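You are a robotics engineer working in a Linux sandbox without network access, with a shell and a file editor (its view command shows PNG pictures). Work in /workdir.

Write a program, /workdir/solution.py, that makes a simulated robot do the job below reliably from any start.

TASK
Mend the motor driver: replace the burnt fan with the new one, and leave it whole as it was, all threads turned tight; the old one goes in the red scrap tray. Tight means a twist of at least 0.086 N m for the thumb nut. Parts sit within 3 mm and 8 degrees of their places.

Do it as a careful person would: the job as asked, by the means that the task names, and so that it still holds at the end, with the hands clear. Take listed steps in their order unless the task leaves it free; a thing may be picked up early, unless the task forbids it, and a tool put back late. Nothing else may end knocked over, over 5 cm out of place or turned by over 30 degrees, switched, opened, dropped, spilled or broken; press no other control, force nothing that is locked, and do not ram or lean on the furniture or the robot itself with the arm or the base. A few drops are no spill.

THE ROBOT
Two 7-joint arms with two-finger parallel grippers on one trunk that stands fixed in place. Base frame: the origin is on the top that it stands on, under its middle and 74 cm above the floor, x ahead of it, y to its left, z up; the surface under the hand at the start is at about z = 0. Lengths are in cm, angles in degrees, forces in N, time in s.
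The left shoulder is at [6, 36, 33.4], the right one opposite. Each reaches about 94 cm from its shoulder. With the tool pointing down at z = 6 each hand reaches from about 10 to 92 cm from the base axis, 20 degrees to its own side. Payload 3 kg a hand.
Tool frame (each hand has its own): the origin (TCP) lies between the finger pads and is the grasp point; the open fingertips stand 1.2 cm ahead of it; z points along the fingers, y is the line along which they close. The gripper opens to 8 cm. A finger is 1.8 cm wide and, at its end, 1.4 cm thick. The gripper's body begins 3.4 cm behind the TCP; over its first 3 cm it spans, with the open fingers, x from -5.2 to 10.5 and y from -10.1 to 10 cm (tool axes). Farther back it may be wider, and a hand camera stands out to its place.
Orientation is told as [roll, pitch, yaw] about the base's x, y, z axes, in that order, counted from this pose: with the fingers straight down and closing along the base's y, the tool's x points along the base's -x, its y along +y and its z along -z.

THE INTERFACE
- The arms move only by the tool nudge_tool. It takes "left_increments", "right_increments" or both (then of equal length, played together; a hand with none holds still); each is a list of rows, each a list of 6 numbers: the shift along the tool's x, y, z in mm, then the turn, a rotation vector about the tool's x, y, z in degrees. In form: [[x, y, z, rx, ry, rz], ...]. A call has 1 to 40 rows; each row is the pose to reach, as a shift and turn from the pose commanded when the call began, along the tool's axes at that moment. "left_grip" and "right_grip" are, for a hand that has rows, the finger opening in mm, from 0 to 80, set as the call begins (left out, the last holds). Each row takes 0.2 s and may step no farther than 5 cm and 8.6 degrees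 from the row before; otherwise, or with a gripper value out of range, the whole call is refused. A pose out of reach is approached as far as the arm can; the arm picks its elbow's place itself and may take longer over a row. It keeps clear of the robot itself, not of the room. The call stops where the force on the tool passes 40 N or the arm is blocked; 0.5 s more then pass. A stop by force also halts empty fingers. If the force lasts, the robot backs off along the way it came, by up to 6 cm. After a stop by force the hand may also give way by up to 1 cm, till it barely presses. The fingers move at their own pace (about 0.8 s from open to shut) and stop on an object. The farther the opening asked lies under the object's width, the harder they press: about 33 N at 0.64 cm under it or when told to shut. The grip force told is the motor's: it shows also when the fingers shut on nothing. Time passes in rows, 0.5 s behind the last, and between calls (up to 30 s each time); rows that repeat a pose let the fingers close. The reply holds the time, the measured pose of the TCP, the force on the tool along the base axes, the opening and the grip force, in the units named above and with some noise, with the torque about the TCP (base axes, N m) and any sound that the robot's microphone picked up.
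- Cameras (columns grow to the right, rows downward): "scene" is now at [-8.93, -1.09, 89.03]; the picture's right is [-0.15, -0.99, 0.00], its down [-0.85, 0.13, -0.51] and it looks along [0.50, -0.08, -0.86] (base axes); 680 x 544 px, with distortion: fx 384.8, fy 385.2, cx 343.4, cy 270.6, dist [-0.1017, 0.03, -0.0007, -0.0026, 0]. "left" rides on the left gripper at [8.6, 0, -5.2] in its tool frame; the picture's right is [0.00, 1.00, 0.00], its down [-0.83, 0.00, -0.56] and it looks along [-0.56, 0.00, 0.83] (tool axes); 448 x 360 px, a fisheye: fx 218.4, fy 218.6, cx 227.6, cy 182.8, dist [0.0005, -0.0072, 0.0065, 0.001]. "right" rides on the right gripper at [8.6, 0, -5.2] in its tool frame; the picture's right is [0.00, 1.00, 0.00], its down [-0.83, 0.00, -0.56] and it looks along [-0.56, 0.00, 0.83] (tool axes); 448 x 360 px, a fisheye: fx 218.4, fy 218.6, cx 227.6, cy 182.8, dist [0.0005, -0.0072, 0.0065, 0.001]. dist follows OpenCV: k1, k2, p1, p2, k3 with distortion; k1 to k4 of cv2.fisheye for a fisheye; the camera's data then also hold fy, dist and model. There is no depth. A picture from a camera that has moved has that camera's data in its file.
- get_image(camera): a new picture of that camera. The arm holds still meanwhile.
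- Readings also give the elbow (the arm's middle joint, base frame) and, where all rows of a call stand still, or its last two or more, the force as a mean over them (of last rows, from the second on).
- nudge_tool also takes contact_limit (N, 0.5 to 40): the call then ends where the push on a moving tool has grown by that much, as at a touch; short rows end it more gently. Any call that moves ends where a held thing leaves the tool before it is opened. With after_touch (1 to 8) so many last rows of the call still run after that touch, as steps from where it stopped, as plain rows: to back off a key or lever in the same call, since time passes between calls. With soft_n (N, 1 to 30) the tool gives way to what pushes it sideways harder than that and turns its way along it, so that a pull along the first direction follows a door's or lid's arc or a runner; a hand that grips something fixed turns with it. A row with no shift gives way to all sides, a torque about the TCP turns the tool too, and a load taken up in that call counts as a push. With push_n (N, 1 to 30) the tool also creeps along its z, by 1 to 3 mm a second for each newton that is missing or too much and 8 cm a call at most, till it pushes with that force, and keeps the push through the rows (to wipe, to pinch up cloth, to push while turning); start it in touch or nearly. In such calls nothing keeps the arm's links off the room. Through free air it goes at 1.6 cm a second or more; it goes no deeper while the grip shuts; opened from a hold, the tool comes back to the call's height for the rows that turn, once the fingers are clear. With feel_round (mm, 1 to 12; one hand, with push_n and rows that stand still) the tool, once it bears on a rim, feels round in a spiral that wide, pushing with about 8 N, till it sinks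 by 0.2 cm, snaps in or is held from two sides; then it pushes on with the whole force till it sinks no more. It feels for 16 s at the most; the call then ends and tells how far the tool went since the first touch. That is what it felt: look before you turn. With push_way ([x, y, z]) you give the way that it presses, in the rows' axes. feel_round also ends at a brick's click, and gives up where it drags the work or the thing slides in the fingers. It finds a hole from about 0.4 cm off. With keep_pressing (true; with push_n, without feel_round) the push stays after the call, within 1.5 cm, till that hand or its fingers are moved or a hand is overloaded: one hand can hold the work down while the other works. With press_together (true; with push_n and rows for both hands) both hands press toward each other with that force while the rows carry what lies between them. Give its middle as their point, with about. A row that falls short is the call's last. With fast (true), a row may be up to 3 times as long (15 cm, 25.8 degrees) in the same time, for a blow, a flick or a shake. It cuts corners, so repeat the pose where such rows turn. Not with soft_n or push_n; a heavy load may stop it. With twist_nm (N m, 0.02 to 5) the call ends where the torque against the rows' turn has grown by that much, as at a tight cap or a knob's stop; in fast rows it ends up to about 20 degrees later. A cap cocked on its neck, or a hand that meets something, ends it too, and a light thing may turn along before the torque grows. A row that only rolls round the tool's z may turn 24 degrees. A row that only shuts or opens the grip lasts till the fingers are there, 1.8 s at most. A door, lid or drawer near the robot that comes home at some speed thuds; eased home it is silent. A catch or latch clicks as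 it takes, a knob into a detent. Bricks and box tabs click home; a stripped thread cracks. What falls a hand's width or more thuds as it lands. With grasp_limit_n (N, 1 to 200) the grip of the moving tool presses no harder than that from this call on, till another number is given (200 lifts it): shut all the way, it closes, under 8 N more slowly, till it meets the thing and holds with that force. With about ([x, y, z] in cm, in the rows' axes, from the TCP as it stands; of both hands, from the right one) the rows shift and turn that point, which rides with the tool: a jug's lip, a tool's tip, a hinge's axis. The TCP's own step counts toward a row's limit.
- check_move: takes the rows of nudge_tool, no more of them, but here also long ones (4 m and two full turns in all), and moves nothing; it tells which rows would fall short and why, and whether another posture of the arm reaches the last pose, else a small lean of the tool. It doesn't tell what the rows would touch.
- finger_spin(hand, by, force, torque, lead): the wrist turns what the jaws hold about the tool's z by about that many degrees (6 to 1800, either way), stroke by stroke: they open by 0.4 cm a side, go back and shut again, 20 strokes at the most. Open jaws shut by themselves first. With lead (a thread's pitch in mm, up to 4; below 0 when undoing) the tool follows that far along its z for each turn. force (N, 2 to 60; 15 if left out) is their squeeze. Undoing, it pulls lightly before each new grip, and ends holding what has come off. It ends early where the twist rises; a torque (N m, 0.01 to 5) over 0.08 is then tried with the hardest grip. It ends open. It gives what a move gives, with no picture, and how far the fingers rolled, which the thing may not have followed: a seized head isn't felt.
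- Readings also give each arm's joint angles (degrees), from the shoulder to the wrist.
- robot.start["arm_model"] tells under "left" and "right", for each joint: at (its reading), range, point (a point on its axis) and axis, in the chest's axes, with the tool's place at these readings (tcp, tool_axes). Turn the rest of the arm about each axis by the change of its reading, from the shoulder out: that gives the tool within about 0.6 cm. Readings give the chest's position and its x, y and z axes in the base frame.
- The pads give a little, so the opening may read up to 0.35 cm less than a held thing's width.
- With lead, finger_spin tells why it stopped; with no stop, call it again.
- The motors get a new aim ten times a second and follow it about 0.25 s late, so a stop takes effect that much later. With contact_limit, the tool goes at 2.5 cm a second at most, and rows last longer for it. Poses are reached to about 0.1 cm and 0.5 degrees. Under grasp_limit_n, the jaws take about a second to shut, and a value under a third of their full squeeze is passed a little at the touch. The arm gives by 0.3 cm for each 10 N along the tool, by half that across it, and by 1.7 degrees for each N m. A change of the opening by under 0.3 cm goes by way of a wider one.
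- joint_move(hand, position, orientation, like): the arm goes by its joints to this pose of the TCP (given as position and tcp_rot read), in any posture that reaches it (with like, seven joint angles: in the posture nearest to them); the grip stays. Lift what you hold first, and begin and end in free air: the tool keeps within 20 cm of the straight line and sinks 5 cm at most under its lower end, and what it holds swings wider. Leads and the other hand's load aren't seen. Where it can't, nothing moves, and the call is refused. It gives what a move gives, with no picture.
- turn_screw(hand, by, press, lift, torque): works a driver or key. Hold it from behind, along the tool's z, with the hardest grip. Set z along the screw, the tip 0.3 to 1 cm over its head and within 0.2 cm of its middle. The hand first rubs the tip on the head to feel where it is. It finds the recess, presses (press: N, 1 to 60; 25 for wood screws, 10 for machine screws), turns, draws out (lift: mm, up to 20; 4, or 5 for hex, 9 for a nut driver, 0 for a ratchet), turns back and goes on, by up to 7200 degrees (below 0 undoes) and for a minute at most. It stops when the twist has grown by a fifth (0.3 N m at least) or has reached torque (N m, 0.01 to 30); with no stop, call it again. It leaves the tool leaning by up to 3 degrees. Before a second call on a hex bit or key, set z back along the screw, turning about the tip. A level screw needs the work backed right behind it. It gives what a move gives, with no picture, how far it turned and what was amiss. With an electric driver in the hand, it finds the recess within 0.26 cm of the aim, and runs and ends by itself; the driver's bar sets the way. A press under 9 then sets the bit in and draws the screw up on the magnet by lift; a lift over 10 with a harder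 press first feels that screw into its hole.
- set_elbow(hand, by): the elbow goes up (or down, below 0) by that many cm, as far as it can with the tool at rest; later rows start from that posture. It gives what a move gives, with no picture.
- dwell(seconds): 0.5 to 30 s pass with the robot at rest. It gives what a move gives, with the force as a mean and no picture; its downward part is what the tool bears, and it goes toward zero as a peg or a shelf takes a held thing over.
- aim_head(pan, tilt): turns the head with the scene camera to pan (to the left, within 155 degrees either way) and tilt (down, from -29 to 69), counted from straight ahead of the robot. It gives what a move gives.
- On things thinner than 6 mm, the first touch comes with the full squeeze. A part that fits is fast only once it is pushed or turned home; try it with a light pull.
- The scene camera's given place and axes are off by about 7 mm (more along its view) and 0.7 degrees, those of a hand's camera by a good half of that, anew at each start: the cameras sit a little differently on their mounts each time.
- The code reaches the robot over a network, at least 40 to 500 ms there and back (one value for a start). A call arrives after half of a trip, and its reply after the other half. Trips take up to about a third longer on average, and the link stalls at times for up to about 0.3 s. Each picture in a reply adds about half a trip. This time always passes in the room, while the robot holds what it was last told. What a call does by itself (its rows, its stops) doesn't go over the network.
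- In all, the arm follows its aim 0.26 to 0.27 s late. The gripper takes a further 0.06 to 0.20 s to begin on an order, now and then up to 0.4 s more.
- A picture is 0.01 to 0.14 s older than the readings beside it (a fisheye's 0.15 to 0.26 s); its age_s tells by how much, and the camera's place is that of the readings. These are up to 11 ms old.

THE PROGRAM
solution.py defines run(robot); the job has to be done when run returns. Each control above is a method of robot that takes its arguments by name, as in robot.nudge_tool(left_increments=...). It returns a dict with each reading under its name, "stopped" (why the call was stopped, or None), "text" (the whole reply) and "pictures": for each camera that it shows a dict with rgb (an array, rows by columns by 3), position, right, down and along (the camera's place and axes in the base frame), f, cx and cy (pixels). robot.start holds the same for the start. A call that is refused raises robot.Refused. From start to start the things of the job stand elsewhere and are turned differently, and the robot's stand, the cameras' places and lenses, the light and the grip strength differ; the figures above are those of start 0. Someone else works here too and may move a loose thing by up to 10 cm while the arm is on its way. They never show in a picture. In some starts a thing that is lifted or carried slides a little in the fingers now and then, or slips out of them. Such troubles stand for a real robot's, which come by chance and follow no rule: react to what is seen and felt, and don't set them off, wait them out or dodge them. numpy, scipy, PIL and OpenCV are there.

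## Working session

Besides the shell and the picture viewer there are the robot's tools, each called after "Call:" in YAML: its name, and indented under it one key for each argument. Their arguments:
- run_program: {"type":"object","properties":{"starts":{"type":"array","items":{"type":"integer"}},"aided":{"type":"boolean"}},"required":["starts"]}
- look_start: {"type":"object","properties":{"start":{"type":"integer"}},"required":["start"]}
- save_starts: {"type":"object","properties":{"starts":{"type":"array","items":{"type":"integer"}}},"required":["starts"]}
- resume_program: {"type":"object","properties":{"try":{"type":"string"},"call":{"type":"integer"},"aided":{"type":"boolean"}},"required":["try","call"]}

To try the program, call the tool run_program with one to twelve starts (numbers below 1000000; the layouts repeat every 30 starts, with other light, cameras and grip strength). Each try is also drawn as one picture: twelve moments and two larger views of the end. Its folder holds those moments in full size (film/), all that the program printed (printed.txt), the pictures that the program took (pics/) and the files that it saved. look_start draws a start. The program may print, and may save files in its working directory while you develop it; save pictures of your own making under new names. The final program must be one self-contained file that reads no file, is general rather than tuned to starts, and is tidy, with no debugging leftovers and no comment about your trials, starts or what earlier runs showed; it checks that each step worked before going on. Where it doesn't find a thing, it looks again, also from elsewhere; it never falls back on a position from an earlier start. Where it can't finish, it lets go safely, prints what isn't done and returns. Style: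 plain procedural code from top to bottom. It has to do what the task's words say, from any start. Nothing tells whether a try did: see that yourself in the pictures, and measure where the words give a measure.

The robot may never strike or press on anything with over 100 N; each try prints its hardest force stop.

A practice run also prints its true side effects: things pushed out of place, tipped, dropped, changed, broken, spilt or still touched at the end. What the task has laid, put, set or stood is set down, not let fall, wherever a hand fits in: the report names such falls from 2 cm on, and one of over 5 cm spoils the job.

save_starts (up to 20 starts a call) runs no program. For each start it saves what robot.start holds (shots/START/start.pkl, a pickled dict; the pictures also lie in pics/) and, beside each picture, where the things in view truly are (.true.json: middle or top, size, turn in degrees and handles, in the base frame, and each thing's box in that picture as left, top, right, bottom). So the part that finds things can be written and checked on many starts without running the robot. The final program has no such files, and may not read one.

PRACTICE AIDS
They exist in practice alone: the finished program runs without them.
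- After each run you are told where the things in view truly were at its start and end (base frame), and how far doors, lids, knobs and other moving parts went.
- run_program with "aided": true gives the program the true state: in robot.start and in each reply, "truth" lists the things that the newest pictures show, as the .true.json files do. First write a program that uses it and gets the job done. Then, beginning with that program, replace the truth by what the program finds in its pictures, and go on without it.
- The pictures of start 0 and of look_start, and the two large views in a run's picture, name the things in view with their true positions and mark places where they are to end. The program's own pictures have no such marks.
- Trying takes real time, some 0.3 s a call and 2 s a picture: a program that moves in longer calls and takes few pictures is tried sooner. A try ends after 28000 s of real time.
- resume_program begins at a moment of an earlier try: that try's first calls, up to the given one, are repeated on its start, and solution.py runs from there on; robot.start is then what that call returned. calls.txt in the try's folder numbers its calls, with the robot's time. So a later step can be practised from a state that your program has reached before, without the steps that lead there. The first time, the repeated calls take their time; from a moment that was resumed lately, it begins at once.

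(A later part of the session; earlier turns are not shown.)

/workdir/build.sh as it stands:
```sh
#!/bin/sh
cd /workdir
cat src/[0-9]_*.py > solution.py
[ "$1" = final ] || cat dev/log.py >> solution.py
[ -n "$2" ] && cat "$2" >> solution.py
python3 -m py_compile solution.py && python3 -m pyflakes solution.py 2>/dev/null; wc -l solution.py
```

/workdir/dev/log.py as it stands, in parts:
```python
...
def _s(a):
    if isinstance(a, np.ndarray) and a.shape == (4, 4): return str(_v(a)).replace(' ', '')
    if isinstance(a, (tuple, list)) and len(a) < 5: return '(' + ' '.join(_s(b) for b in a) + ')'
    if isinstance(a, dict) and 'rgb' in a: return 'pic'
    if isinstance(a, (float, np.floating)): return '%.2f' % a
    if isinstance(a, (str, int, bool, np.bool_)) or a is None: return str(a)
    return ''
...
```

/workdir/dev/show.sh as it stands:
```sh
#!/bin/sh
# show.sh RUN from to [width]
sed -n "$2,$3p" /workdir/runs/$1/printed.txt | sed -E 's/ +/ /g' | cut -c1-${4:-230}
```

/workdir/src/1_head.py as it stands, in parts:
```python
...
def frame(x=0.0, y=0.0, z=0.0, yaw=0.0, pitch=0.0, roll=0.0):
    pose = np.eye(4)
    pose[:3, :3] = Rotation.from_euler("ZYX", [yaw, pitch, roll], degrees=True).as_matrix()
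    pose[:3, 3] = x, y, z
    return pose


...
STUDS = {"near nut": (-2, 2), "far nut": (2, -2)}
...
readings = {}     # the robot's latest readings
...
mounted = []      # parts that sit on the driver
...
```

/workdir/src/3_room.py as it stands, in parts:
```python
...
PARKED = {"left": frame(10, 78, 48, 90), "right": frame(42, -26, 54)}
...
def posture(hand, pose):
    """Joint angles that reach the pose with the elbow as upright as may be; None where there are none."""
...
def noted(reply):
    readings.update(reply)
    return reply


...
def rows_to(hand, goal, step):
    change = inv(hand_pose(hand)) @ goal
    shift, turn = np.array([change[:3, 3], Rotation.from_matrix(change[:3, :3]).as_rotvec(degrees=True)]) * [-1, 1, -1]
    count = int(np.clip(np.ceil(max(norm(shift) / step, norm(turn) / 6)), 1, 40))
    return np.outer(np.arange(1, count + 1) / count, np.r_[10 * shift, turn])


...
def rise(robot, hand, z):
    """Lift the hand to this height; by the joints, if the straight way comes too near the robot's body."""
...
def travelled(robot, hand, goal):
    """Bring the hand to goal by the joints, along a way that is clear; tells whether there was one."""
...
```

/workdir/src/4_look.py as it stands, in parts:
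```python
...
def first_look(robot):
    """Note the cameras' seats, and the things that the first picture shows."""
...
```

```bash
cd /workdir && ls runs/028_start18 | head; grep -n -i "refus" runs/028_start18/calls.txt | head -5; grep -n "joint_move" runs/028_start18/calls.txt | sed -n 95,125p | cut -c1-250; sed -n 1,30p runs/028_start18/printed.txt | cut -c1-200
```

```text
calls.txt
film
film.png
log.pkl
pics
printed.txt
solution.py
260:260 744.5 s joint_move
261:261 745.5 s joint_move
265:265 752.6 s joint_move
266:266 753.6 s joint_move
267:267 754.5 s joint_move
268:268 755.5 s joint_move
269:269 756.5 s joint_move
273:273 771.1 s joint_move
274:274 778.1 s joint_move
275:275 781.5 s joint_move
276:276 783.9 s joint_move
277:277 785.9 s joint_move
278:278 788.0 s joint_move
279:279 792.8 s joint_move
280:280 794.8 s joint_move
281:281 796.9 s joint_move
282:282 799.0 s joint_move
283:283 800.9 s joint_move
284:284 802.8 s joint_move
285:285 808.0 s joint_move
286:286 810.1 s joint_move
287:287 812.2 s joint_move
288:288 814.2 s joint_move
289:289 816.5 s joint_move
290:290 818.8 s joint_move
291:291 823.7 s joint_move
292:292 825.8 s joint_move
293:293 828.0 s joint_move
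294:294 830.1 s joint_move
295:295 832.2 s joint_move
296:296 834.5 s joint_move
     0  survey pic (driver leaflet scrap tray spares tray) -> () 
     0  likeliest pic new fan 0.40 -> ([35.42,31.45,-0.0,33.94,0.0,-0.0] 0.97) 
     0  spotted pic new fan 0.40 -> [35.42,31.45,-0.0,-56.06,-0.0,-0.0] 
    19  rise left 38 -> None at [51.97,20.74,38.06,0.0,0.0,0.0] j3 7 gap 8.02 F[0.3, -0.2, 0.8] T-0.05 
    24  rise right 38 -> None at [45.3,-36.05,38.04,0.0,0.0,0.0] j3 0 gap 8.00 F[-1.1, -1.0, 0.2] T0.01 
    24  > calibrate left
    24   rise right 13.00 -> None at [45.3,-36.05,38.04,0.0,0.0,0.0] j3 0 gap 8.00 F[-1.1, -1.0, 0.2] T0.01 
    26   travelled right [42.0,-26.0,54.0,0.0,0.0,0.0] -> True at [42.0,-26.04,54.0,-0.0,-0.1,-0.1] j3 0 gap 8.00 F[0.2, 0.6, -0.3] T-0.01 
    28   travelled left [31.84,-3.54,19.0,0.65,0.0,0.0] -> True at [31.8,-3.56,18.95,0.6,0.1,0.1] j3 7 gap 8.02 F[0.1, 0.5, 0.5] T0.01 
    30   picture 1 left new fan (34.8, 32.1, 1.0) y-148.0 t0; dust filter (27.1, -3.7, 7.4) y-90.0 t0; fan guard (27.1, -3.7, 8.3) y-90.0 t0; thumb nut (25.1, -1.7, 9.5) y-90.0 t0; thumb nut (29.1, -5
    33   travelled left [26.82,-3.64,13.0,0.57,0.0,-0.0] -> True at [26.79,-3.68,12.95,0.6,0.0,0.1] j3 -0 gap 8.02 F[-0.6, 0.3, 0.0] T0.01 
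    34   picture 2 left 
    38   travelled left [26.84,-5.64,13.0,-89.43,-0.0,-0.0] -> True at [26.85,-5.59,12.97,-89.5,0.0,0.0] j3 2 gap 8.02 F[0.6, -0.9, 0.6] T-0.04 
    39   picture 3 left 
    39   route [[27, -4, 15, -179], [27, -4, 13, -179]] cpu 1.0 
    45   travelled left [26.82,-3.64,13.0,-179.43,-0.0,0.0] -> True at [26.81,-3.6,12.97,-179.2,-0.1,0.2] j3 2 gap 8.02 F[1.2, -0.1, 0.1] T0.02 
    47   picture 4 left 
    49   travelled left [22.22,-3.69,14.0,-179.43,-0.0,0.0] -> True at [22.23,-3.67,13.99,-179.2,0.0,0.2] j3 5 gap 8.02 F[-0.3, -0.1, 0.5] T0.02 
    50   picture 5 left 
    56   travelled left [31.42,-3.6,14.0,0.57,0.0,-0.0] -> True at [31.44,-3.61,13.99,0.6,0.0,0.0] j3 -4 gap 8.02 F[0.6, 0.7, -0.6] T-0.03 
    57   picture 6 left 
    60   travelled left [31.69,-0.69,13.0,0.11,0.0,-0.0] -> True at [31.72,-0.67,13.04,0.0,0.0,-0.1] j3 -4 gap 8.02 F[-0.2, 0.0, 0.4] T0.03 
    61   picture 7 left 
    61  calibrate left -> [27.1,-3.7,-0.0,0.11,0.0,-0.0] 
    62  travelled left [31.69,-0.69,13.0,0.11,0.0,-0.0] -> True at [31.65,-0.68,12.99,0.0,0.0,0.1] j3 -4 gap 8.02 F[1.0, -0.6, 0.0] T-0.02 
    64  picture 8 left 
    64  aligned_by_lid pic [27.1,-3.7,-0.0,0.11,0.0,-0.0] -> [27.1,-3.7,-0.0,0.11,0.0,-0.0] 
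    64  is_seated pic near nut -> True 
    64  > unscrew near nut
    66   set_grip left 3.20 -> None at [31.65,-0.68,12.98,0.0,0.0,0.1] j3 -4 gap 3.17 F[-0.1, -0.5, 0.6] T0.03 
```

```bash
cd /workdir && for r in 026_start0 026_start18 026_start19 026_start8; do echo == $r; head -c 3000 runs/$r/printed.txt | cut -c1-300; done; cat dev/x_probe.py
```

```text
== 026_start0
     0  survey pic (driver leaflet scrap tray spares tray) -> () 
     0  likeliest pic new fan 0.40 -> ([22.11,12.06,-0.0,-38.7,-0.0,0.0] 0.98) 
     0  spotted pic new fan 0.40 -> [22.11,12.06,-0.0,141.3,0.0,-0.0] 
    19  travelled right [42.0,-26.0,54.0,0.0,0.0,0.0] -> True at [42.0,-26.0,54.05,0.0,-0.2,-0.2] j3 0 gap 8.00 F[-0.4, -0.1, -0.5] T0.02 
    21  travelled left [28.0,8.0,30.0,0.0,0.0,0.0] -> True at [28.02,7.97,30.03,0.2,-0.3,-0.1] j3 2 gap 8.01 F[-0.9, 0.2, -0.3] T0.0 
left hand would fall short: row 21, 22, 23, 24, 25, 26, 27, 28, 29, 30, 31, 32, 33, 34, 35, 36, 37, 38, 39, 40 (row 21: the arm would meet the robot's body; short by 0.6 cm and 0.0 degrees; no clear posture reaches the last pose from here)
left hand would fall short: row 26, 27, 28, 29, 30, 31, 32, 33, 34, 35, 36, 37, 38, 39, 40 (row 26: the arm would meet the robot's body; short by 0.5 cm and 0.0 degrees; no clear posture reaches the last pose from here)
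left hand would fall short: row 10, 11, 12, 13, 14, 15, 16, 17, 18, 19, 20, 21, 22, 23, 24, 25, 26, 27, 28, 29, 30, 31, 32, 33, 34, 35, 36, 37, 38, 39, 40 (row 10: the arm would meet the other arm; short by 0.8 cm and 0.0 degrees; no clear posture reaches the last pose from here)
left hand would fall short: row 28, 29, 30, 31, 32, 33, 34, 35, 36, 37, 38, 39, 40 (row 28: the arm would meet the other arm; short by 0.7 cm and 0.0 degrees; no clear posture reaches the last pose from here)
    34  travelled left [10.0,78.0,48.0,90.0,0.0,0.0] -> True at [10.0,77.96,47.95,90.0,-0.1,-0.2] j3 -2 gap 8.01 F[-0.3, 0.4, 0.4] T0.0 
    36  travelled right [28.0,-8.0,30.0,0.0,0.0,0.0] -> True at [28.0,-8.02,29.96,0.0,0.0,-0.2] j3 2 gap 8.00 F[-0.1, 0.3, -0.3] T0.04 
right hand would fall short: row 29, 30, 31, 32, 33, 34, 35, 36, 37, 38, 39, 40 (row 29: the arm would meet the robot's body; short by 0.5 cm and 0.0 degrees; no clear posture reaches the last pose from here)
right hand would fall short: row 3, 4, 5, 6, 7, 8, 9, 10, 11, 12, 13, 14, 15, 16, 17, 18, 19, 20, 21, 22, 23, 24, 25, 26, 27, 28, 29, 30, 31, 32, 33, 34, 35, 36, 37, 38, 39, 40 (row 3: the arm would meet the robot's body; short by 11.1 cm and 0.0 degrees; no clear posture reaches the last pose from 
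right hand would fall short: row 26, 27, 28, 29, 30, 31, 32, 33, 34, 35, 36, 37, 38, 39, 40 (row 26: the arm would meet the other arm; short by 0.7 cm and 0.0 degrees; no clear posture reaches the last pose from here)
right hand would fall short: row 3, 4, 5, 6, 7, 8, 9, 10, 11, 12, 13, 14, 15, 16, 17, 18, 19, 20, 21, 22, 23, 24, 25, 26, 27, 28, 29, 30, 31, 32, 33, 34, 35, 36, 37, 38, 39, 40 (row 3: the arm would meet the robot's body; short by 5.9 cm and 0.0 degrees; no clear posture reaches the last pose from h
cameras {'left': '[-8.66,-0.05,5.2,90.01,0.01,145.75]', 'right': '[-8.67,-0.0,5.15,89.95,-0.02,145.73]', 'scene': '[0.0,0.0,0.0,0.0,0.0,0.0]'}
                                                                                                    
     
== 026_start18
     0  survey pic (driver leaflet scrap tray spares tray) -> () 
     0  likeliest pic new fan 0.40 -> ([35.42,31.45,-0.0,33.94,0.0,-0.0] 0.97) 
     0  spotted pic new fan 0.40 -> [35.42,31.45,-0.0,-56.06,-0.0,-0.0] 
    21  travelled right [42.0,-26.0,54.0,0.0,0.0,0.0] -> True at [41.99,-25.98,54.03,-0.0,-0.1,-0.1] j3 0 gap 8.00 F[0.2, 0.6, -0.3] T-0.01 
    23  travelled left [28.0,8.0,30.0,0.0,0.0,0.0] -> True at [27.91,8.0,29.98,-0.2,-0.1,0.2] j3 2 gap 8.02 F[0.0, 0.2, 0.7] T0.0 
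left hand would fall short: row 35, 36, 37, 38, 39, 40 (row 35: the arm would meet the robot's body; short by 0.7 cm and 0.0 degrees; no clear posture reaches the last pose from here)
left hand would fall short: row 28, 29, 30, 31, 32, 33, 34, 35, 36, 37, 38, 39, 40 (row 28: the arm would meet the robot's body; short by 0.4 cm and 0.0 degrees; no clear posture reaches the last pose from here)
left hand would fall short: row 23, 24, 25, 26, 27, 28, 29, 30, 31, 32, 33, 34, 35, 36, 37, 38, 39, 40 (row 23: the arm would meet the robot's body; short by 0.4 cm and 0.0 degrees; no clear posture reaches the last pose from here)
left hand would fall short: row 36, 37, 38, 39, 40 (row 36: the arm would meet the other arm; short by 0.8 cm and 0.0 degrees; no clear posture reaches the last pose from here; it does with the tool turned by [-29.0, 2.0, 9.0] degrees about the base axes)
    56  travelled left [10.0,78.0,48.0,90.0,0.0,0.0] -> True at [9.96,78.02,48.04,90.0,-0.1,0.0] j3 -2 gap 8.02 F[-0.2, 0.8, 0.7] T-0.02 
    58  travelled right [28.0,-8.0,30.0,0.0,0.0,0.0] -> True at [27.96,-7.95,29.99,-0.0,-0.1,-0.1] j3 2 gap 8.00 F[0.3, 0.0, 0.2] T0.0 
right hand would fall short: row 28, 29, 30, 31, 32, 33, 34, 35, 36, 37, 38, 39, 40 (row 28: the arm would meet the robot's body; short by 0.5 cm and 0.0 degrees; no clear posture reaches the last pose from here)
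right hand would fall short: row 25, 26, 27, 28, 29, 30, 31, 32, 33, 34, 35, 36, 37, 38, 39, 40 (row 25: the arm would meet the robot's body; short by 0.6 cm and 0.0 degrees; no clear posture reaches the last pose from here)
right hand would fall short: row 12, 13, 14, 15, 16, 17, 18, 19, 20, 21, 22, 23, 24, 25, 26, 27, 28, 29, 30, 31, 32, 33, 34, 35, 36, 37, 38, 39, 40 (row 12: the arm would meet the other arm; short by 0.6 cm and 0.0 degrees; no clear posture reaches the last pose from here)
right hand would fall short: row 20, 21, 22, 23, 24, 25, 26, 27, 28, 29, 30, 31, 32, 33, 34, 35, 36, 37, 38, 39, 40 (row 20: the arm would meet the other arm; short by 0.9 cm and 0.0 degrees; no clear posture reaches the last pose from here)
cameras {'left': '[-8.57,0.01,5.2,90.0,-0.03,145.81]', 'right': '[-8.57,0.0,5.18,90.01,-0.03,145.8]', 'scene': '[0.0,0.0,0.0,0.0,0.0,0.0]'}
                                                                                                    
                                                                                                    
                                                       
== 026_start19
     0  survey pic (driver leaflet scrap tray spares tray) -> () 
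     0  likeliest pic new fan 0.40 -> ([34.4,24.4,-0.0,-19.79,-0.0,0.0] 1.00) 
     0  spotted pic new fan 0.40 -> [34.4,24.4,-0.0,-109.79,0.0,0.0] 
    20  travelled right [42.0,-26.0,54.0,0.0,0.0,0.0] -> True at [41.99,-26.01,53.97,0.1,-0.3,-0.1] j3 -0 gap 8.00 F[0.5, -0.5, -1.0] T-0.03 
    22  travelled left [28.0,8.0,30.0,0.0,0.0,0.0] -> True at [27.97,7.96,29.99,0.1,-0.1,0.0] j3 2 gap 7.97 F[0.3, 0.1, -0.3] T-0.01 
left hand would fall short: row 36, 37, 38, 39, 40 (row 36: the arm would meet the robot's body; short by 0.7 cm and 0.0 degrees; no clear posture reaches the last pose from here; it does with the tool turned by [-6.0, 28.0, -9.0] degrees about the base axes)
left hand would fall short: row 3, 4, 5, 6, 7, 8, 9, 10, 11, 12, 13, 14, 15, 16, 17, 18, 19, 20, 21, 22, 23, 24, 25, 26, 27, 28, 29, 30, 31, 32, 33, 34, 35, 36, 37, 38, 39, 40 (row 3: the arm would meet the other arm; short by 0.9 cm and 0.0 degrees; no clear posture reaches the last pose from here;
left hand would fall short: row 21, 22, 23, 24, 25, 26, 27, 28, 29, 30, 31, 32, 33, 34, 35, 36, 37, 38, 39, 40 (row 21: the arm would meet the robot's body; short by 0.5 cm and 0.0 degrees; no clear posture reaches the last pose from here)
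left hand would fall short: row 31, 32, 33, 34, 35, 36, 37, 38, 39, 40 (row 31: the arm would meet the robot's body; short by 0.5 cm and 0.0 degrees; no clear posture reaches the last pose from here)
    68  travelled left [10.0,78.0,48.0,90.0,0.0,0.0] -> True at [9.99,78.0,48.02,90.1,0.1,-0.0] j3 -2 gap 7.97 F[-0.4, -0.3, 0.4] T-0.02 
    70  travelled right [28.0,-8.0,30.0,0.0,0.0,0.0] -> True at [28.02,-8.02,30.03,-0.0,-0.2,-0.3] j3 2 gap 8.00 F[1.6, -0.3, 0.1] T0.02 
right hand would fall short: row 31, 32, 33, 34, 35, 36, 37, 38, 39, 40 (row 31: the arm would meet the robot's body; short by 0.6 cm and 0.0 degrees; no clear posture reaches the last pose from here)
right hand would fall short: row 34, 35, 36, 37, 38, 39, 40 (row 34: the arm would meet the robot's body; short by 0.5 cm and 0.0 degrees; no clear posture reaches the last pose from here; it does with the tool turned by [2.0, 30.0, 0.0] degrees about the base axes)
right hand would fall short: row 21, 22, 23, 24, 25, 26, 27, 28, 29, 30, 31, 32, 33, 34, 35, 36, 37, 38, 39, 40 (row 21: the arm would meet the robot's body; short by 0.4 cm and 0.0 degrees; no clear posture reaches the last pose from here)
right hand would fall short: row 30, 31, 32, 33, 34, 35, 36, 37, 38, 39, 40 (row 30: the arm would meet the robot's body; short by 0.6 cm and 0.0 degrees; no clear posture reaches the last pose from here)
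cameras {'left': '[-8.6,0.07,5.19,90.01,-0.03,145.73]', 'right': '[-8.6,0.01,5.15,90.02,-0.05,145.72]', 'scene': '[0.0,0.0,0.0,0.0,0.0,0.0]'}
                                                                                                 
== 026_start8
     0  survey pic (driver leaflet scrap tray spares tray) -> () 
     0  likeliest pic new fan 0.40 -> ([12.62,23.2,-0.0,12.86,-0.0,0.0] 1.00) 
     0  spotted pic new fan 0.40 -> [12.62,23.2,-0.0,-77.14,0.0,0.0] 
    20  travelled right [42.0,-26.0,54.0,0.0,0.0,0.0] -> True at [42.06,-25.99,53.96,0.1,0.0,0.2] j3 -1 gap 8.02 F[-0.8, -0.2, 0.2] T0.0 
    22  travelled left [28.0,8.0,30.0,0.0,0.0,0.0] -> True at [28.02,7.95,29.99,0.1,-0.1,0.1] j3 2 gap 8.02 F[0.1, 0.2, 0.9] T-0.02 
left hand would fall short: row 25, 26, 27, 28, 29, 30, 31, 32, 33, 34, 35, 36, 37, 38, 39, 40 (row 25: the arm would meet the robot's body; short by 0.7 cm and 0.0 degrees; no clear posture reaches the last pose from here)
every row is in reach
left hand would fall short: row 3, 4, 5, 6, 7, 8, 9, 10, 11, 12, 13, 14, 15, 16, 17, 18, 19, 20, 21, 22, 23, 24, 25, 26, 27, 28, 29, 30, 31, 32, 33, 34, 35, 36, 37, 38, 39, 40 (row 3: the arm would meet the robot's body; short by 6.6 cm and 0.0 degrees; no clear posture reaches the last pose from he
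left hand would fall short: row 35, 36, 37, 38, 39, 40 (row 35: the arm would meet the other arm; short by 0.3 cm and 0.0 degrees; no clear posture reaches the last pose from here)
    36  travelled left [10.0,78.0,48.0,90.0,0.0,0.0] -> True at [9.96,78.0,48.0,89.9,0.1,-0.1] j3 -2 gap 8.02 F[0.6, -0.6, 0.6] T-0.03 
    39  travelled right [28.0,-8.0,30.0,0.0,0.0,0.0] -> True at [28.06,-8.01,30.01,0.1,-0.1,0.2] j3 2 gap 8.02 F[-0.3, -0.1, -0.2] T0.05 
right hand would fall short: row 38, 39, 40 (row 38: the arm would meet the robot's body; short by 0.8 cm and 0.0 degrees; no clear posture reaches the last pose from here; it does with the tool turned by [10.0, 11.0, 0.0] degrees about the base axes)
right hand would fall short: row 3, 4, 5, 6, 7, 8, 9, 10, 11, 12, 13, 14, 15, 16, 17, 18, 19, 20, 21, 22, 23, 24, 25, 26, 27, 28, 29, 30, 31, 32, 33, 34, 35, 36, 37, 38, 39, 40 (row 3: the arm would meet the robot's body; short by 2.8 cm and 0.0 degrees; no clear posture reaches the last pose from h
right hand would fall short: row 25, 26, 27, 28, 29, 30, 31, 32, 33, 34, 35, 36, 37, 38, 39, 40 (row 25: the arm would meet the other arm; short by 0.6 cm and 0.0 degrees; no clear posture reaches the last pose from here)
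right hand would fall short: row 21, 22, 23, 24, 25, 26, 27, 28, 29, 30, 31, 32, 33, 34, 35, 36, 37, 38, 39, 40 (row 21: the arm would meet the other arm; short by 0.5 cm and 0.0 degrees; no clear posture reaches the last pose from here)
cameras {'left': '[-8.69,-0.03,5.22,89.99,0.04,145.78]', 'right': '[-8.66,-0.02,5.16,89.97,0.03,145.79]', 'scene': '[0.0,0.0,0.0,0.0,0.0,0.0]'}
                                                                                                    
                                                                                                    
                                                                                                    
                                             

def _run(robot):
    import pickle
    noted(robot.start); mounted[:] = ["burnt fan", "filter", "guard", *STUDS]
    first_look(robot)
    for hand in PARKED: rise(robot, hand, 38)
    out = []
    pan = int(abs(robot.start['left_position'][0]) * 100) % 1000
    rng = np.random.default_rng(pan)
    for hand in ('left', 'right'):
        s = 1 if hand == 'left' else -1
        park(robot, other(hand)); travel(robot, hand, frame(28, 8 * s, 30, 0))
        here = hand_pose(hand)
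        for n in range(110 if hand == 'left' else 50):
            target = np.array([(0, 0), (0, 0), (6, -36 * s), (6, -36 * s), (6, 36 * s)][n % 5], float)
            a = np.radians(rng.uniform(-75, 75) if target[1] == 0 else -np.sign(target[1]) * rng.uniform(-10, 95))
            d = np.array([np.cos(a), np.sin(a)]); r0 = 42 if target[1] == 36 * s else 32 if target[1] else 27
            if target[1] == -36 * s: a = s * np.radians(rng.uniform(10, 95)); d = np.array([np.cos(a), np.sin(a)])
            yaw = rng.uniform(-180, 90) * s; z = rng.choice([1.5, 2, 5, 13, 13, 20]); pitch = rng.choice([0, 0, 0, 0, 20, 45, -25])
            begin = target + 32 * np.array([1, 0]) if False else target + r0 * d
            mid = np.array([max(begin[0], 30), begin[1] * 0.7])
            poses = [frame(*mid, 25, yaw / 2), frame(*mid, 20, yaw, pitch), frame(*begin, z, yaw, pitch)]
            poses += [frame(*(target + r * d), z, yaw, pitch) for r in r0 - 0.6 * np.arange(1, 38)]
            rows = []
            for p in poses:
                c = inv(here) @ p
                rows.append(np.r_[10 * c[:3, 3] * [-1, 1, -1], Rotation.from_matrix(c[:3, :3]).as_rotvec(degrees=True) * [-1, 1, -1]].tolist())
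            try: text = robot.check_move(**{hand + '_increments': rows})['text']
            except robot.Refused as e: text = 'REFUSED ' + str(e)
            out.append(dict(hand=hand, poses=poses, text=text, target=target, other=readings[other(hand) + '_joint angles']))
            if n < 4: print(text[:700])
    pickle.dump(out, open('probe.pkl', 'wb'))
```

```bash
cd /workdir && cat > dev/x_probe2.py <<'EOF'

def _run(robot):
    noted(robot.start); mounted[:] = ["burnt fan", "filter", "guard", *STUDS]
    first_look(robot)
    for hand in PARKED: rise(robot, hand, 38)
    def jm(goal):
        a = posture('left', goal)
        if a is None: return 'noIK'
        o = Rotation.from_matrix(goal[:3, :3]).as_euler("xyz", degrees=True)
        try: noted(robot.joint_move(hand='left', position=goal[:3, 3].tolist(), orientation=o.tolist(), like=[float(x) for x in a]))
        except robot.Refused as e: return 'REFUSED ' + str(e)
        return 'ok'
    def cm(goal):
        t = robot.check_move(left_increments=rows_to('left', goal, 1).tolist())['text']
        return t[t.index('('):] if '(' in t else t
    for parked in (frame(42, -26, 54), frame(40, -60, 54, -30), frame(50, -40, 58)):
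        if not travelled(robot, 'right', parked): continue
        print('PARKED', _s(parked), readings['right_joint angles'], readings['right_elbow'])
        for yaw in (-141, -111, -21):
            base = frame(27, -20, 13, yaw)
            if not travelled(robot, 'left', base): continue
            for x, y, z in ((22.4, -28.9, 13), (22.4, -28.9, 8), (23.5, -28, 13), (24.5, -27, 13), (22.4, -26, 13), (25, -29, 13), (22.4, -28.9, 20)):
                goal = frame(x, y, z, yaw)
                c = cm(goal); r = jm(goal)
                print(yaw, (x, y, z), '| check:', c[:130], '| joint:', r[:200], flush=True)
                if r == 'ok': jm(base)
        travelled(robot, 'left', frame(28, 8, 25))
EOF
./build.sh dev dev/x_probe2.py
```

```text
1729 solution.py
```

Call:
run_program:
  starts: [18]
  aided: true

```text
start 18: the program crashed; ended at 91 s after 67 calls; force stops 1, the hardest at 49 N; side effects: none; picture: runs/029_start18/film.png
truly, at the start (base frame, cm): new fan middle [34.8, 32.1, 1.0], turned -148.0 degrees; dust filter middle [27.1, -3.7, 7.4], turned -90.0 degrees; fan guard middle [27.1, -3.7, 8.3], turned -90.0 degrees; thumb nut middle [25.1, -1.7, 9.5], turned -90.0 degrees; thumb nut middle [29.1, -5.7, 9.5], turned -90.0 degrees; burnt fan middle [26.7, -3.7, 6.0], turned -90.0 degrees; red scrap tray top [21.8, -29.5, 0.4], turned -81.0 degrees; motor driver leaflet middle [49.4, -14.7, 13.3], turned -77.0 degrees; new fan rotor middle [35.0, 31.7, 1.0], turned to -0.0 degrees (shut 0.0, open 360.0); scrap tray middle [21.8, -29.5, 1.5], turned -81.0 degrees; spares tray middle [27.4, 26.3, 0.7], turned -61.0 degrees; motor driver middle [26.0, -1.2, 4.8], turned -90.0 degrees
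truly, at the end (base frame, cm): new fan middle [34.8, 32.1, 1.0], turned -148.0 degrees; dust filter middle [27.1, -3.7, 7.4], turned -90.0 degrees; fan guard middle [27.1, -3.7, 8.3], turned -90.0 degrees; thumb nut middle [25.1, -1.7, 9.5], turned -90.0 degrees; thumb nut middle [29.1, -5.7, 9.5], turned -90.0 degrees; burnt fan middle [26.7, -3.7, 6.0], turned -90.0 degrees; red scrap tray top [21.8, -29.5, 0.4], turned -81.0 degrees; motor driver middle [26.0, -1.2, 4.8], turned -90.0 degrees; spares tray middle [27.4, 26.3, 0.7], turned -61.0 degrees; new fan rotor middle [35.0, 31.7, 1.0], turned to -0.0 degrees (shut 0.0, open 360.0); motor driver leaflet middle [49.4, -14.7, 13.3], turned -77.0 degrees
truly, parts that move: new fan rotor turns from 0 (shut) to 360 (open) degrees: -0 at the start, -0 to -0 on the way, -0 at the end
                                                                                              
                                                                                                    
                                                                                                    
                                                                                                    
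                                                                                                    
                                                                                                    
                                                                                                    
                                                                                                    
                                                                                                    
                                                                                                    
                                                                                                    
                                                                                                    
                                                                                                    
                                                                                                    
                                                                                                    
Traceback (most recent call last):
  File "solution.py", line 1698, in run
    try: _run(robot)
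         ~~~~^^^^^^^
  File "solution.py", line 1719, in _run
    if not travelled(robot, 'right', parked): continue
           ~~~~~~~~~^^^^^^^^^^^^^^^^^^^^^^^^
  File "solution.py", line 1651, in g
    try: r = f(*a, **k)
             ~^^^^^^^^^
  File "solution.py", line 746, in travelled
    if not swing(robot, hand, pose, angles):
           ~~~~~^^^^^^^^^^^^^^^^^^^^^^^^^^^
  File "solution.py", line 1669, in swing
    try: ok = _swing(robot, hand, goal, angles)
              ~~~~~~^^^^^^^^^^^^^^^^^^^^^^^^^^^
  File "solution.py", line 670, in swing
    raise Setback(f"the {hand} arm was stopped on its way")
<run_path>.Setback: the right arm was stopped on its way
```

```bash
cd /workdir && cut -c1-330 runs/029_start18/printed.txt | grep -v '^ *$'
```

```text
     0  survey pic (driver leaflet scrap tray spares tray) -> () 
     0  likeliest pic new fan 0.40 -> ([35.42,31.45,-0.0,33.94,0.0,-0.0] 0.97) 
     0  spotted pic new fan 0.40 -> [35.42,31.45,-0.0,-56.06,-0.0,-0.0] 
    16  rise left 38 -> None at [51.91,20.74,38.05,0.0,0.0,0.0] j3 7 gap 8.02 F[0.3, -0.2, 0.7] T-0.05 
    22  rise right 38 -> None at [45.24,-36.03,38.06,0.0,0.0,0.0] j3 0 gap 8.00 F[-1.1, -1.0, 0.2] T0.01 
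    24  travelled right [42.0,-26.0,54.0,0.0,0.0,0.0] -> True at [42.0,-26.04,53.96,-0.0,-0.1,-0.1] j3 0 gap 8.00 F[0.1, 0.6, -0.3] T-0.01 
PARKED [42.0,-26.0,54.0,0.0,0.0,0.0] [15.5, -31.5, 0.0, 118.9, -0.1, 92.5, 15.5] [-3.27, -38.45, 64.54]
    24  route [[24, 0, 34, -141], [24, -16, 16, -141], [27, -20, 13, -141]] cpu 1.9 
    32  travelled left [27.0,-20.0,13.0,-141.0,0.0,0.0] -> True at [26.99,-19.99,12.99,-140.9,0.1,-0.1] j3 2 gap 8.02 F[0.9, -0.3, 0.0] T-0.03 
-141 (22.4, -28.9, 13) | check: every row is in reach | joint: REFUSED it found no way there; nothing moved
-141 (22.4, -28.9, 8) | check: every row is in reach | joint: ok
-141 (23.5, -28, 13) | check: every row is in reach | joint: ok
-141 (24.5, -27, 13) | check: every row is in reach | joint: ok
-141 (22.4, -26, 13) | check: every row is in reach | joint: ok
-141 (25, -29, 13) | check: every row is in reach | joint: ok
-141 (22.4, -28.9, 20) | check: every row is in reach | joint: REFUSED it found no way there; nothing moved
    50  travelled left [27.0,-20.0,13.0,-111.0,0.0,0.0] -> True at [26.97,-20.03,12.98,-111.0,0.0,0.0] j3 -0 gap 8.02 F[0.9, -1.2, -0.6] T0.02 
-111 (22.4, -28.9, 13) | check: every row is in reach | joint: REFUSED it found no way there; nothing moved
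-111 (22.4, -28.9, 8) | check: every row is in reach | joint: ok
-111 (23.5, -28, 13) | check: every row is in reach | joint: ok
-111 (24.5, -27, 13) | check: every row is in reach | joint: ok
-111 (22.4, -26, 13) | check: every row is in reach | joint: ok
-111 (25, -29, 13) | check: every row is in reach | joint: ok
-111 (22.4, -28.9, 20) | check: every row is in reach | joint: REFUSED it found no way there; nothing moved
    70  travelled left [27.0,-20.0,13.0,-21.0,0.0,0.0] -> True at [27.0,-19.98,13.0,-20.9,-0.2,0.1] j3 -2 gap 8.02 F[0.2, 0.7, -0.4] T-0.01 
-21 (22.4, -28.9, 13) | check: every row is in reach | joint: REFUSED it found no way there; nothing moved
-21 (22.4, -28.9, 8) | check: every row is in reach | joint: ok
-21 (23.5, -28, 13) | check: every row is in reach | joint: ok
-21 (24.5, -27, 13) | check: every row is in reach | joint: ok
-21 (22.4, -26, 13) | check: every row is in reach | joint: ok
-21 (25, -29, 13) | check: every row is in reach | joint: ok
-21 (22.4, -28.9, 20) | check: every row is in reach | joint: REFUSED it found no way there; nothing moved
    89  travelled left [28.0,8.0,25.0,0.0,0.0,0.0] -> True at [28.0,7.99,25.01,0.0,0.2,-0.2] j3 -1 gap 8.02 F[0.1, 0.6, 0.0] T-0.05 
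    91  swing ended the right arm was stopped on its way at [42.25,-55.27,54.01,-26.0,0.3,0.1] j3 -0 gap 8.00 F[0.5, 7.6, -1.2] T-0.12 stops so far: 1, the hardest at 49 N / stopped (right hand): the force on the tool passed its limit at 49 N (the readings are from after the stop); the commanded pose is now the measured one goal
    91  ! travelled right [40.0,-60.0,54.0,-30.0,0.0,0.0] the right arm was stopped on its way
cameras {'left': '[-8.57,0.01,5.2,90.0,-0.03,145.81]', 'right': '[-8.57,0.0,5.18,90.01,-0.03,145.8]', 'scene': '[0.0,0.0,0.0,0.0,0.0,0.0]'}
Traceback (most recent call last):
  File "solution.py", line 1698, in run
    try: _run(robot)
         ~~~~^^^^^^^
  File "solution.py", line 1719, in _run
    if not travelled(robot, 'right', parked): continue
           ~~~~~~~~~^^^^^^^^^^^^^^^^^^^^^^^^
  File "solution.py", line 1651, in g
    try: r = f(*a, **k)
             ~^^^^^^^^^
  File "solution.py", line 746, in travelled
    if not swing(robot, hand, pose, angles):
           ~~~~~^^^^^^^^^^^^^^^^^^^^^^^^^^^
  File "solution.py", line 1669, in swing
    try: ok = _swing(robot, hand, goal, angles)
              ~~~~~~^^^^^^^^^^^^^^^^^^^^^^^^^^^
  File "solution.py", line 670, in swing
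    raise Setback(f"the {hand} arm was stopped on its way")
<run_path>.Setback: the right arm was stopped on its way
```

```bash
cd /workdir && dev/show.sh 028_start23 186 222 230; echo; dev/show.sh 028_start23 420 440 230; echo; dev/show.sh 028_start19 92 135 230
```

```text
 582 can_glide left [30.53,-18.51,2.12,2.73,-0.3,-0.0] -> True at [30.5,-18.48,12.97,2.6,-0.4,-0.1] j3 1 gap 4.95 F[0.0, -0.9, -0.8] T-0.01 
 583 picture 25 left burnt fan (30.2, -18.5, 12.3) y-87.0 t0
 583 follow_slide pic -> None [-0.01,0.01,-1.68,-0.0,0.3,0.0]
 583 tray_seen pic scrap tray -> True [30.63,-18.54,0.0,33.63,-0.0,0.0]
 588 glide left [30.63,-18.55,5.28,3.63,-0.3,-0.0] touch=4 -> True at [30.68,-18.52,5.23,3.6,-0.3,-0.1] j3 1 gap 4.95 F[-0.2, 0.3, -0.3] T0.0 
 589 picture 26 left burnt fan (30.3, -18.6, 4.6) y-86.0 t0
 589 follow_slide pic -> None [-0.01,0.01,-1.68,-0.0,0.3,0.0]
 591 glide left [30.63,-18.54,2.58,3.63,-0.3,-0.0] touch=4 -> False at [30.68,-18.54,2.74,3.6,-0.3,0.0] j3 1 gap 4.92 F[0.2, 0.9, 0.6] T0.03 stopped in row 6 (left hand): the force on the tool changed by as much as was asked; the 
 591 ! put_down the burnt fan met something on its way down
Setback: the burnt fan met something on its way down.
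 596 rise left 13.00 -> None at [30.57,-18.62,13.04,3.6,-0.3,0.0] j3 1 gap 4.92 F[-0.2, 0.9, 0.0] T-0.03 
 596 > put_down 
 596 resting_place burnt fan -> [18.0,-12.0,0.0,0.21,0.0,0.0] 
 600 travelled left [18.0,-12.01,13.0,0.21,-0.3,-0.0] -> True at [17.97,-11.96,13.0,0.3,-0.3,0.0] j3 2 gap 4.88 F[1.0, -0.3, -0.5] T0.03 
 600 can_glide left [18.0,-12.01,1.68,0.21,-0.3,-0.0] -> True at [17.97,-11.96,13.0,0.3,-0.3,0.0] j3 2 gap 4.88 F[1.0, -0.3, -0.5] T0.03 
 601 picture 27 left burnt fan (17.7, -12.0, 11.2) y-90.0 t4
 601 follow_slide pic -> None [0.06,-0.01,-2.76,-0.01,-3.73,-0.32]
 601 is_bare pic [18.0,-12.0,0.0,0.21,0.0,0.0] -> True 
 606 glide left [18.12,-12.01,4.75,0.25,3.73,0.32] touch=4 -> True at [18.24,-11.99,4.77,0.0,3.8,0.3] j3 5 gap 4.88 F[0.6, 0.2, -0.4] T0.01 
 607 picture 28 left burnt fan (17.8, -12.0, 3.0) y-90.0 t0
 607 follow_slide pic -> None [0.08,-0.01,-2.77,-0.01,-3.73,-0.32]
 609 glide left [18.1,-12.01,3.27,0.25,3.73,0.32] touch=4 -> True at [18.03,-12.02,3.2,0.2,3.6,0.3] j3 5 gap 4.88 F[0.0, -0.6, -0.6] T-0.02 
 611 glide left [18.1,-12.01,2.17,0.25,3.73,0.32] 0.08 2.50 -> False at [18.02,-12.01,2.83,0.3,3.6,0.3] j3 5 gap 4.88 F[0.2, 0.6, -0.2] T-0.01 stopped in row 7 (left hand): the force on the tool changed by as much as was asked; th
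 612 set_grip left 6.00 -> None at [18.01,-12.01,2.82,0.3,3.6,0.3] j3 5 gap 5.99 F[-0.1, -0.4, 0.3] T0.02 
 617 rise left 13.00 -> None at [18.03,-12.15,13.0,0.3,3.6,0.3] j3 6 gap 5.99 F[-0.6, -0.3, 0.5] T0.03 
 618 picture 29 left burnt fan (17.6, -12.0, 1.0) y-90.0 t0
 618 likeliest pic burnt fan 0.15 -> ([17.95,-12.04,0.0,0.41,-0.0,0.0] 0.91) 
 618 spotted pic burnt fan 0.15 -> [17.95,-12.04,0.0,0.41,-0.0,0.0] 
 618 > pick_up burnt fan
 618 is_on_studs burnt fan -> False 
 618 best_grip burnt fan () -> (left [0.0,0.0,1.7,0.0,0.0,0.0] 6.20) 
 622 travelled left [17.95,-12.04,13.0,0.41,-0.0,0.0] -> True at [17.97,-12.01,12.99,0.4,-0.2,0.0] j3 4 gap 5.99 F[0.4, -0.4, -0.6] T0.04 
 623 set_grip left 6.20 -> None at [17.97,-12.0,13.06,0.4,-0.2,0.0] j3 4 gap 6.22 F[0.3, -0.4, -0.3] T-0.03 
 624 picture 30 left 
 624 tray_seen pic scrap tray -> True [30.89,-18.25,0.0,36.78,0.0,-0.0]
 624 likeliest pic burnt fan 0.15 -> ([17.96,-12.04,0.0,0.31,-0.0,0.0] 0.90) 
 624 spotted pic burnt fan 0.15 -> [17.96,-12.04,0.0,0.31,-0.0,0.0] 

 959 settle left [20.1,-4.05,13.0,0.02,0.0,-0.0] -> None at [20.08,-4.08,12.98,-0.1,-0.2,0.0] j3 4 gap 3.21 F[0.1, 0.3, -0.3] T-0.02 
 964 glide left [20.1,-4.05,3.65,0.02,0.0,-0.0] -> True at [20.13,-4.02,3.61,-0.1,0.3,0.1] j3 3 gap 3.21 F[0.1, -0.5, -0.5] T0.01 
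 965 picture 61 left 
 968 settle left [20.09,-4.02,3.15,0.02,0.0,-0.0] -> None at [20.12,-4.02,3.18,-0.1,-0.2,0.0] j3 2 gap 3.21 F[-0.4, -0.4, -0.2] T0.0 
 969 glide left [20.09,-4.02,1.45,0.02,0.0,-0.0] 0.30 4 -> True at [20.04,-4.05,1.4,-0.1,0.4,0.1] j3 2 gap 3.21 F[0.9, -0.5, 0.1] T0.01 
 970 set_grip left 0 -> None at [20.04,-4.04,1.42,-0.1,0.3,0.1] j3 2 gap 1.97 F[-0.4, -0.7, 1.0] T0.0 
 970 take_hold left far nut [20.09,-4.02,-0.0,0.02,0.0,-0.0] [0.0,0.0,1.45,0.0,0.0,0.0] -> None [0.06,0.0,-1.42,0.0,-0.3,0.0]
 976 glide left [20.04,-4.04,13.0,-0.1,0.3,0.1] touch=12 -> True at [20.02,-4.05,13.01,-0.1,0.4,0.1] j3 6 gap 1.97 F[-0.8, 0.3, 0.8] T0.04 
 977 travelled left [34.08,-0.64,12.87,0.3,0.3,-0.0] -> True at [34.13,-0.62,12.82,0.2,0.3,0.2] j3 -1 gap 1.97 F[0.4, 0.3, 0.0] T0.0 
 978 picture 62 left thumb nut (34.2, -0.6, 12.1) y84.0 t0
 978 follow_slide pic -> None [-0.01,0.01,-1.37,-0.0,-0.3,-0.0]
 981 settle left [34.15,-0.65,11.22,0.3,0.3,-0.0] -> None at [34.16,-0.63,11.38,0.2,0.3,0.1] j3 -1 gap 1.97 F[0.1, -0.2, -0.2] T0.01 
 983 press 8 4 -> 9.52 at [34.09,-0.64,10.89,0.1,0.4,0.2] j3 -0 gap 1.97 F[-0.6, 0.3, -1.0] T0.0 
 988 press 3 5 feel_round=3 -> 9.28 at [34.0,-0.61,10.65,0.2,0.1,-0.2] j3 -0 gap 1.96 F[-0.5, -1.3, 0.0] T-0.01 the left tool went since the first touch: [-0.06, 0.01, -0.01] / stopped in row 3 (left hand): it sank and bears again
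 988 > tighten far nut
 998 roll_hand -180 23 -> None at [34.29,-0.7,10.62,0.7,-0.2,-0.1] j3 8 gap 3.16 F[-0.2, -0.4, 0.1] T-0.01 
 1010 roll_hand -180 23 -> None at [34.14,-0.56,10.6,0.5,0.1,-0.2] j3 12 gap 3.16 F[0.6, 0.0, -0.3] T-0.06 
 1022 roll_hand -180 23 -> None at [34.22,-0.6,10.51,0.8,0.1,-0.3] j3 14 gap 3.16 F[0.3, 0.2, 0.2] T-0.04 
 1034 roll_hand -180 23 -> None at [34.1,-0.57,10.51,0.9,-0.1,-0.2] j3 14 gap 3.16 F[-0.1, -0.7, -0.3] T0.01 
 1045 roll_hand -180 23 -> None at [34.17,-0.66,10.5,0.6,0.1,-0.2] j3 14 gap 3.15 F[0.3, -0.6, 0.1] T0.01 
 1057 roll_hand -180 23 -> None at [34.26,-0.55,10.49,0.7,-0.1,-0.2] j3 14 gap 3.15 F[0.2, 0.0, 0.0] T-0.02 

 484 roll_hand 180 23 -> None at [34.05,4.36,10.6,179.2,0.0,0.1] j3 37 gap 3.15 F[0.1, -0.7, -0.7] T-0.01 
 494 spin -1 force=35 -> it has come off its thread and is still held at [34.07,4.3,11.29,-0.7,0.2,0.2] j3 17 gap 1.97 F[0.1, -0.3, 0.2] T0.01 fingers rolled: -180.0 / strokes: 2 / stopped: it has come off its thread and is still 
 494 take_hold left far nut [34.07,4.31,9.84,-0.7,0.2,0.2] [0.0,0.0,1.45,0.0,0.0,0.0] -> None [-0.0,0.0,-1.45,0.0,0.0,0.0]
 496 glide left [34.07,4.3,12.55,-0.7,0.2,0.2] 0.30 12 -> True at [34.13,4.23,12.47,-0.7,0.2,0.2] j3 18 gap 1.97 F[-0.6, -0.3, -1.6] T-0.03 
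 496 > put_down 
 496 resting_place far nut -> [32.0,-4.0,0.0,89.82,0.0,0.0] 
 496 route [[32, -4, 15, 90], [32, -4, 13, 90]] cpu 1.6 
 508 travelled left [32.0,-4.0,13.0,89.82,0.0,0.0] -> True at [32.02,-4.03,13.03,89.9,0.1,-0.1] j3 51 gap 1.97 F[0.3, -0.7, -0.4] T-0.02 
 508 can_glide left [32.0,-4.0,1.45,89.82,0.0,0.0] -> True at [32.02,-4.03,13.03,89.9,0.1,-0.1] j3 51 gap 1.97 F[0.3, -0.7, -0.4] T-0.02 
 509 picture 13 left dust filter (32.1, 6.3, 7.5) y-90.0 t0; fan guard (32.1, 6.3, 8.4) y-90.0 t0; thumb nut (32.0, -4.0, 12.3) y-180.0 t0
 509 follow_slide pic -> None [-0.13,-0.02,-1.0,-0.0,-14.42,0.27]
 509 is_bare pic [32.0,-4.0,0.0,89.82,0.0,0.0] -> True 
 515 glide left [31.98,-3.62,2.94,89.75,14.42,-0.28] touch=4 -> True at [31.91,-3.58,2.93,89.7,14.2,-0.4] j3 20 gap 1.97 F[0.1, 0.5, 0.5] T0.01 
 516 picture 14 left thumb nut (31.9, -3.7, 2.2) y-180.0 t14
 516 follow_slide pic -> None [0.75,-0.02,-1.76,-0.0,-14.42,0.27]
 519 glide left [31.97,-4.29,2.39,89.75,14.42,-0.28] touch=4 -> True at [31.95,-4.28,2.4,89.8,14.7,-0.3] j3 19 gap 1.97 F[0.2, -0.3, -1.3] T0.03 
 522 glide left [31.97,-4.29,1.29,89.75,14.42,-0.28] 0.08 2.50 -> False at [32.04,-4.34,1.52,89.8,14.4,-0.3] j3 17 gap 1.97 F[0.7, -1.2, 0.5] T0.01 stopped in row 13 (left hand): the force on the tool changed by as much as was ask
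 524 set_grip left 3.00 -> None at [32.03,-4.34,1.51,89.8,14.4,-0.3] j3 17 gap 3.06 F[0.4, -1.0, -0.2] T0.04 
 529 rise left 13.00 -> None at [31.99,-4.25,12.99,89.8,14.4,-0.3] j3 62 gap 3.06 F[-0.5, 1.1, 0.3] T0.0 
 530 picture 15 left thumb nut (32.0, -4.7, 0.7) y-180.0 t0
 530 likeliest pic far nut 0.15 -> ([31.99,-4.71,-0.0,-0.62,-0.0,-0.0] 0.97) 
 530 spotted pic far nut 0.15 -> [31.99,-4.71,-0.0,89.38,0.0,-0.0] 
 530 route [[37, 9, 34, 0], [37, 9, 13, 0]] cpu 2.7 
 542 travelled left [36.65,9.3,13.0,-0.18,-0.0,-0.0] -> True at [36.66,9.29,13.03,-0.2,0.0,0.1] j3 4 gap 3.06 F[-0.5, -0.2, -0.1] T0.0 
 544 picture 16 left 
 544 aligned_by_lid pic [32.04,6.32,-0.0,-0.18,-0.0,-0.0] -> [32.09,6.33,-0.0,-0.08,-0.0,-0.0] 
 544 is_seated pic guard -> True 
 546 set_grip left 6.20 -> None at [36.64,9.3,13.03,-0.1,0.0,0.1] j3 4 gap 6.26 F[0.4, 0.4, 0.4] T0.05 
 547 travelled left [32.09,6.33,13.0,-0.08,-0.0,-0.0] -> True at [32.08,6.34,13.0,-0.1,-0.1,0.1] j3 8 gap 6.26 F[0.0, -0.6, 0.3] T-0.02 
 549 glide left [32.09,6.33,10.5,-0.08,-0.0,-0.0] -> True at [32.13,6.37,10.41,-0.2,0.0,0.1] j3 8 gap 6.26 F[-0.2, 0.0, 0.4] T0.02 
 554 settle left [32.09,6.33,10.5,-0.08,-0.0,-0.0] -> None at [32.11,6.36,10.61,-0.1,0.0,0.1] j3 8 gap 6.26 F[0.1, 0.0, 0.0] T-0.01 
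 556 glide left [32.09,6.33,9.3,-0.08,-0.0,-0.0] 0.30 4 -> True at [32.03,6.34,9.38,-0.1,0.0,0.1] j3 7 gap 6.26 F[-0.1, 0.3, -0.1] T0.0 
 558 set_grip left 0 -> None at [32.03,6.34,9.39,-0.1,0.0,0.1] j3 7 gap 4.92 F[-0.3, -0.6, 0.6] T-0.01 
 558 take_hold left guard [32.09,6.33,7.9,-0.08,-0.0,-0.0] [0.0,0.0,1.4,0.0,0.0,0.0] -> None [0.06,0.0,-1.49,0.0,0.0,0.0]
 561 glide left [32.03,6.34,12.59,-0.1,0.0,0.1] 0.30 12 -> True at [32.07,6.32,12.53,-0.2,0.0,0.1] j3 8 gap 4.92 F[0.2, -0.1, 0.4] T0.04 
 561 > put_down 
 561 resting_place guard -> [20.0,-2.0,0.0,-0.08,0.0,0.0] 
 564 travelled left [19.94,-2.0,13.0,-0.08,-0.0,0.0] -> True at [19.95,-2.03,13.03,-0.2,0.0,0.1] j3 19 gap 4.92 F[0.0, 0.2, -0.4] T-0.01 
 564 can_glide left [19.94,-2.0,1.49,-0.08,-0.0,0.0] -> True at [19.95,-2.03,13.03,-0.2,0.0,0.1] j3 19 gap 4.92 F[0.0, 0.2, -0.4] T-0.01 
 565 picture 17 left fan guard (20.0, -2.0, 12.0) y-90.0 t0
 565 follow_slide pic -> None [0.06,-0.01,-1.45,-0.0,0.0,0.0]
 565 is_bare pic [20.0,-2.0,0.0,-0.08,0.0,0.0] -> True 
 571 glide left [19.94,-1.99,3.45,-0.08,-0.0,-0.0] touch=4 -> True at [19.87,-1.94,3.39,-0.1,0.0,0.1] j3 9 gap 4.92 F[-0.6, -0.6, -0.1] T0.03 
 572 picture 18 left fan guard (20.0, -1.9, 2.4) y-90.0 t0
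```

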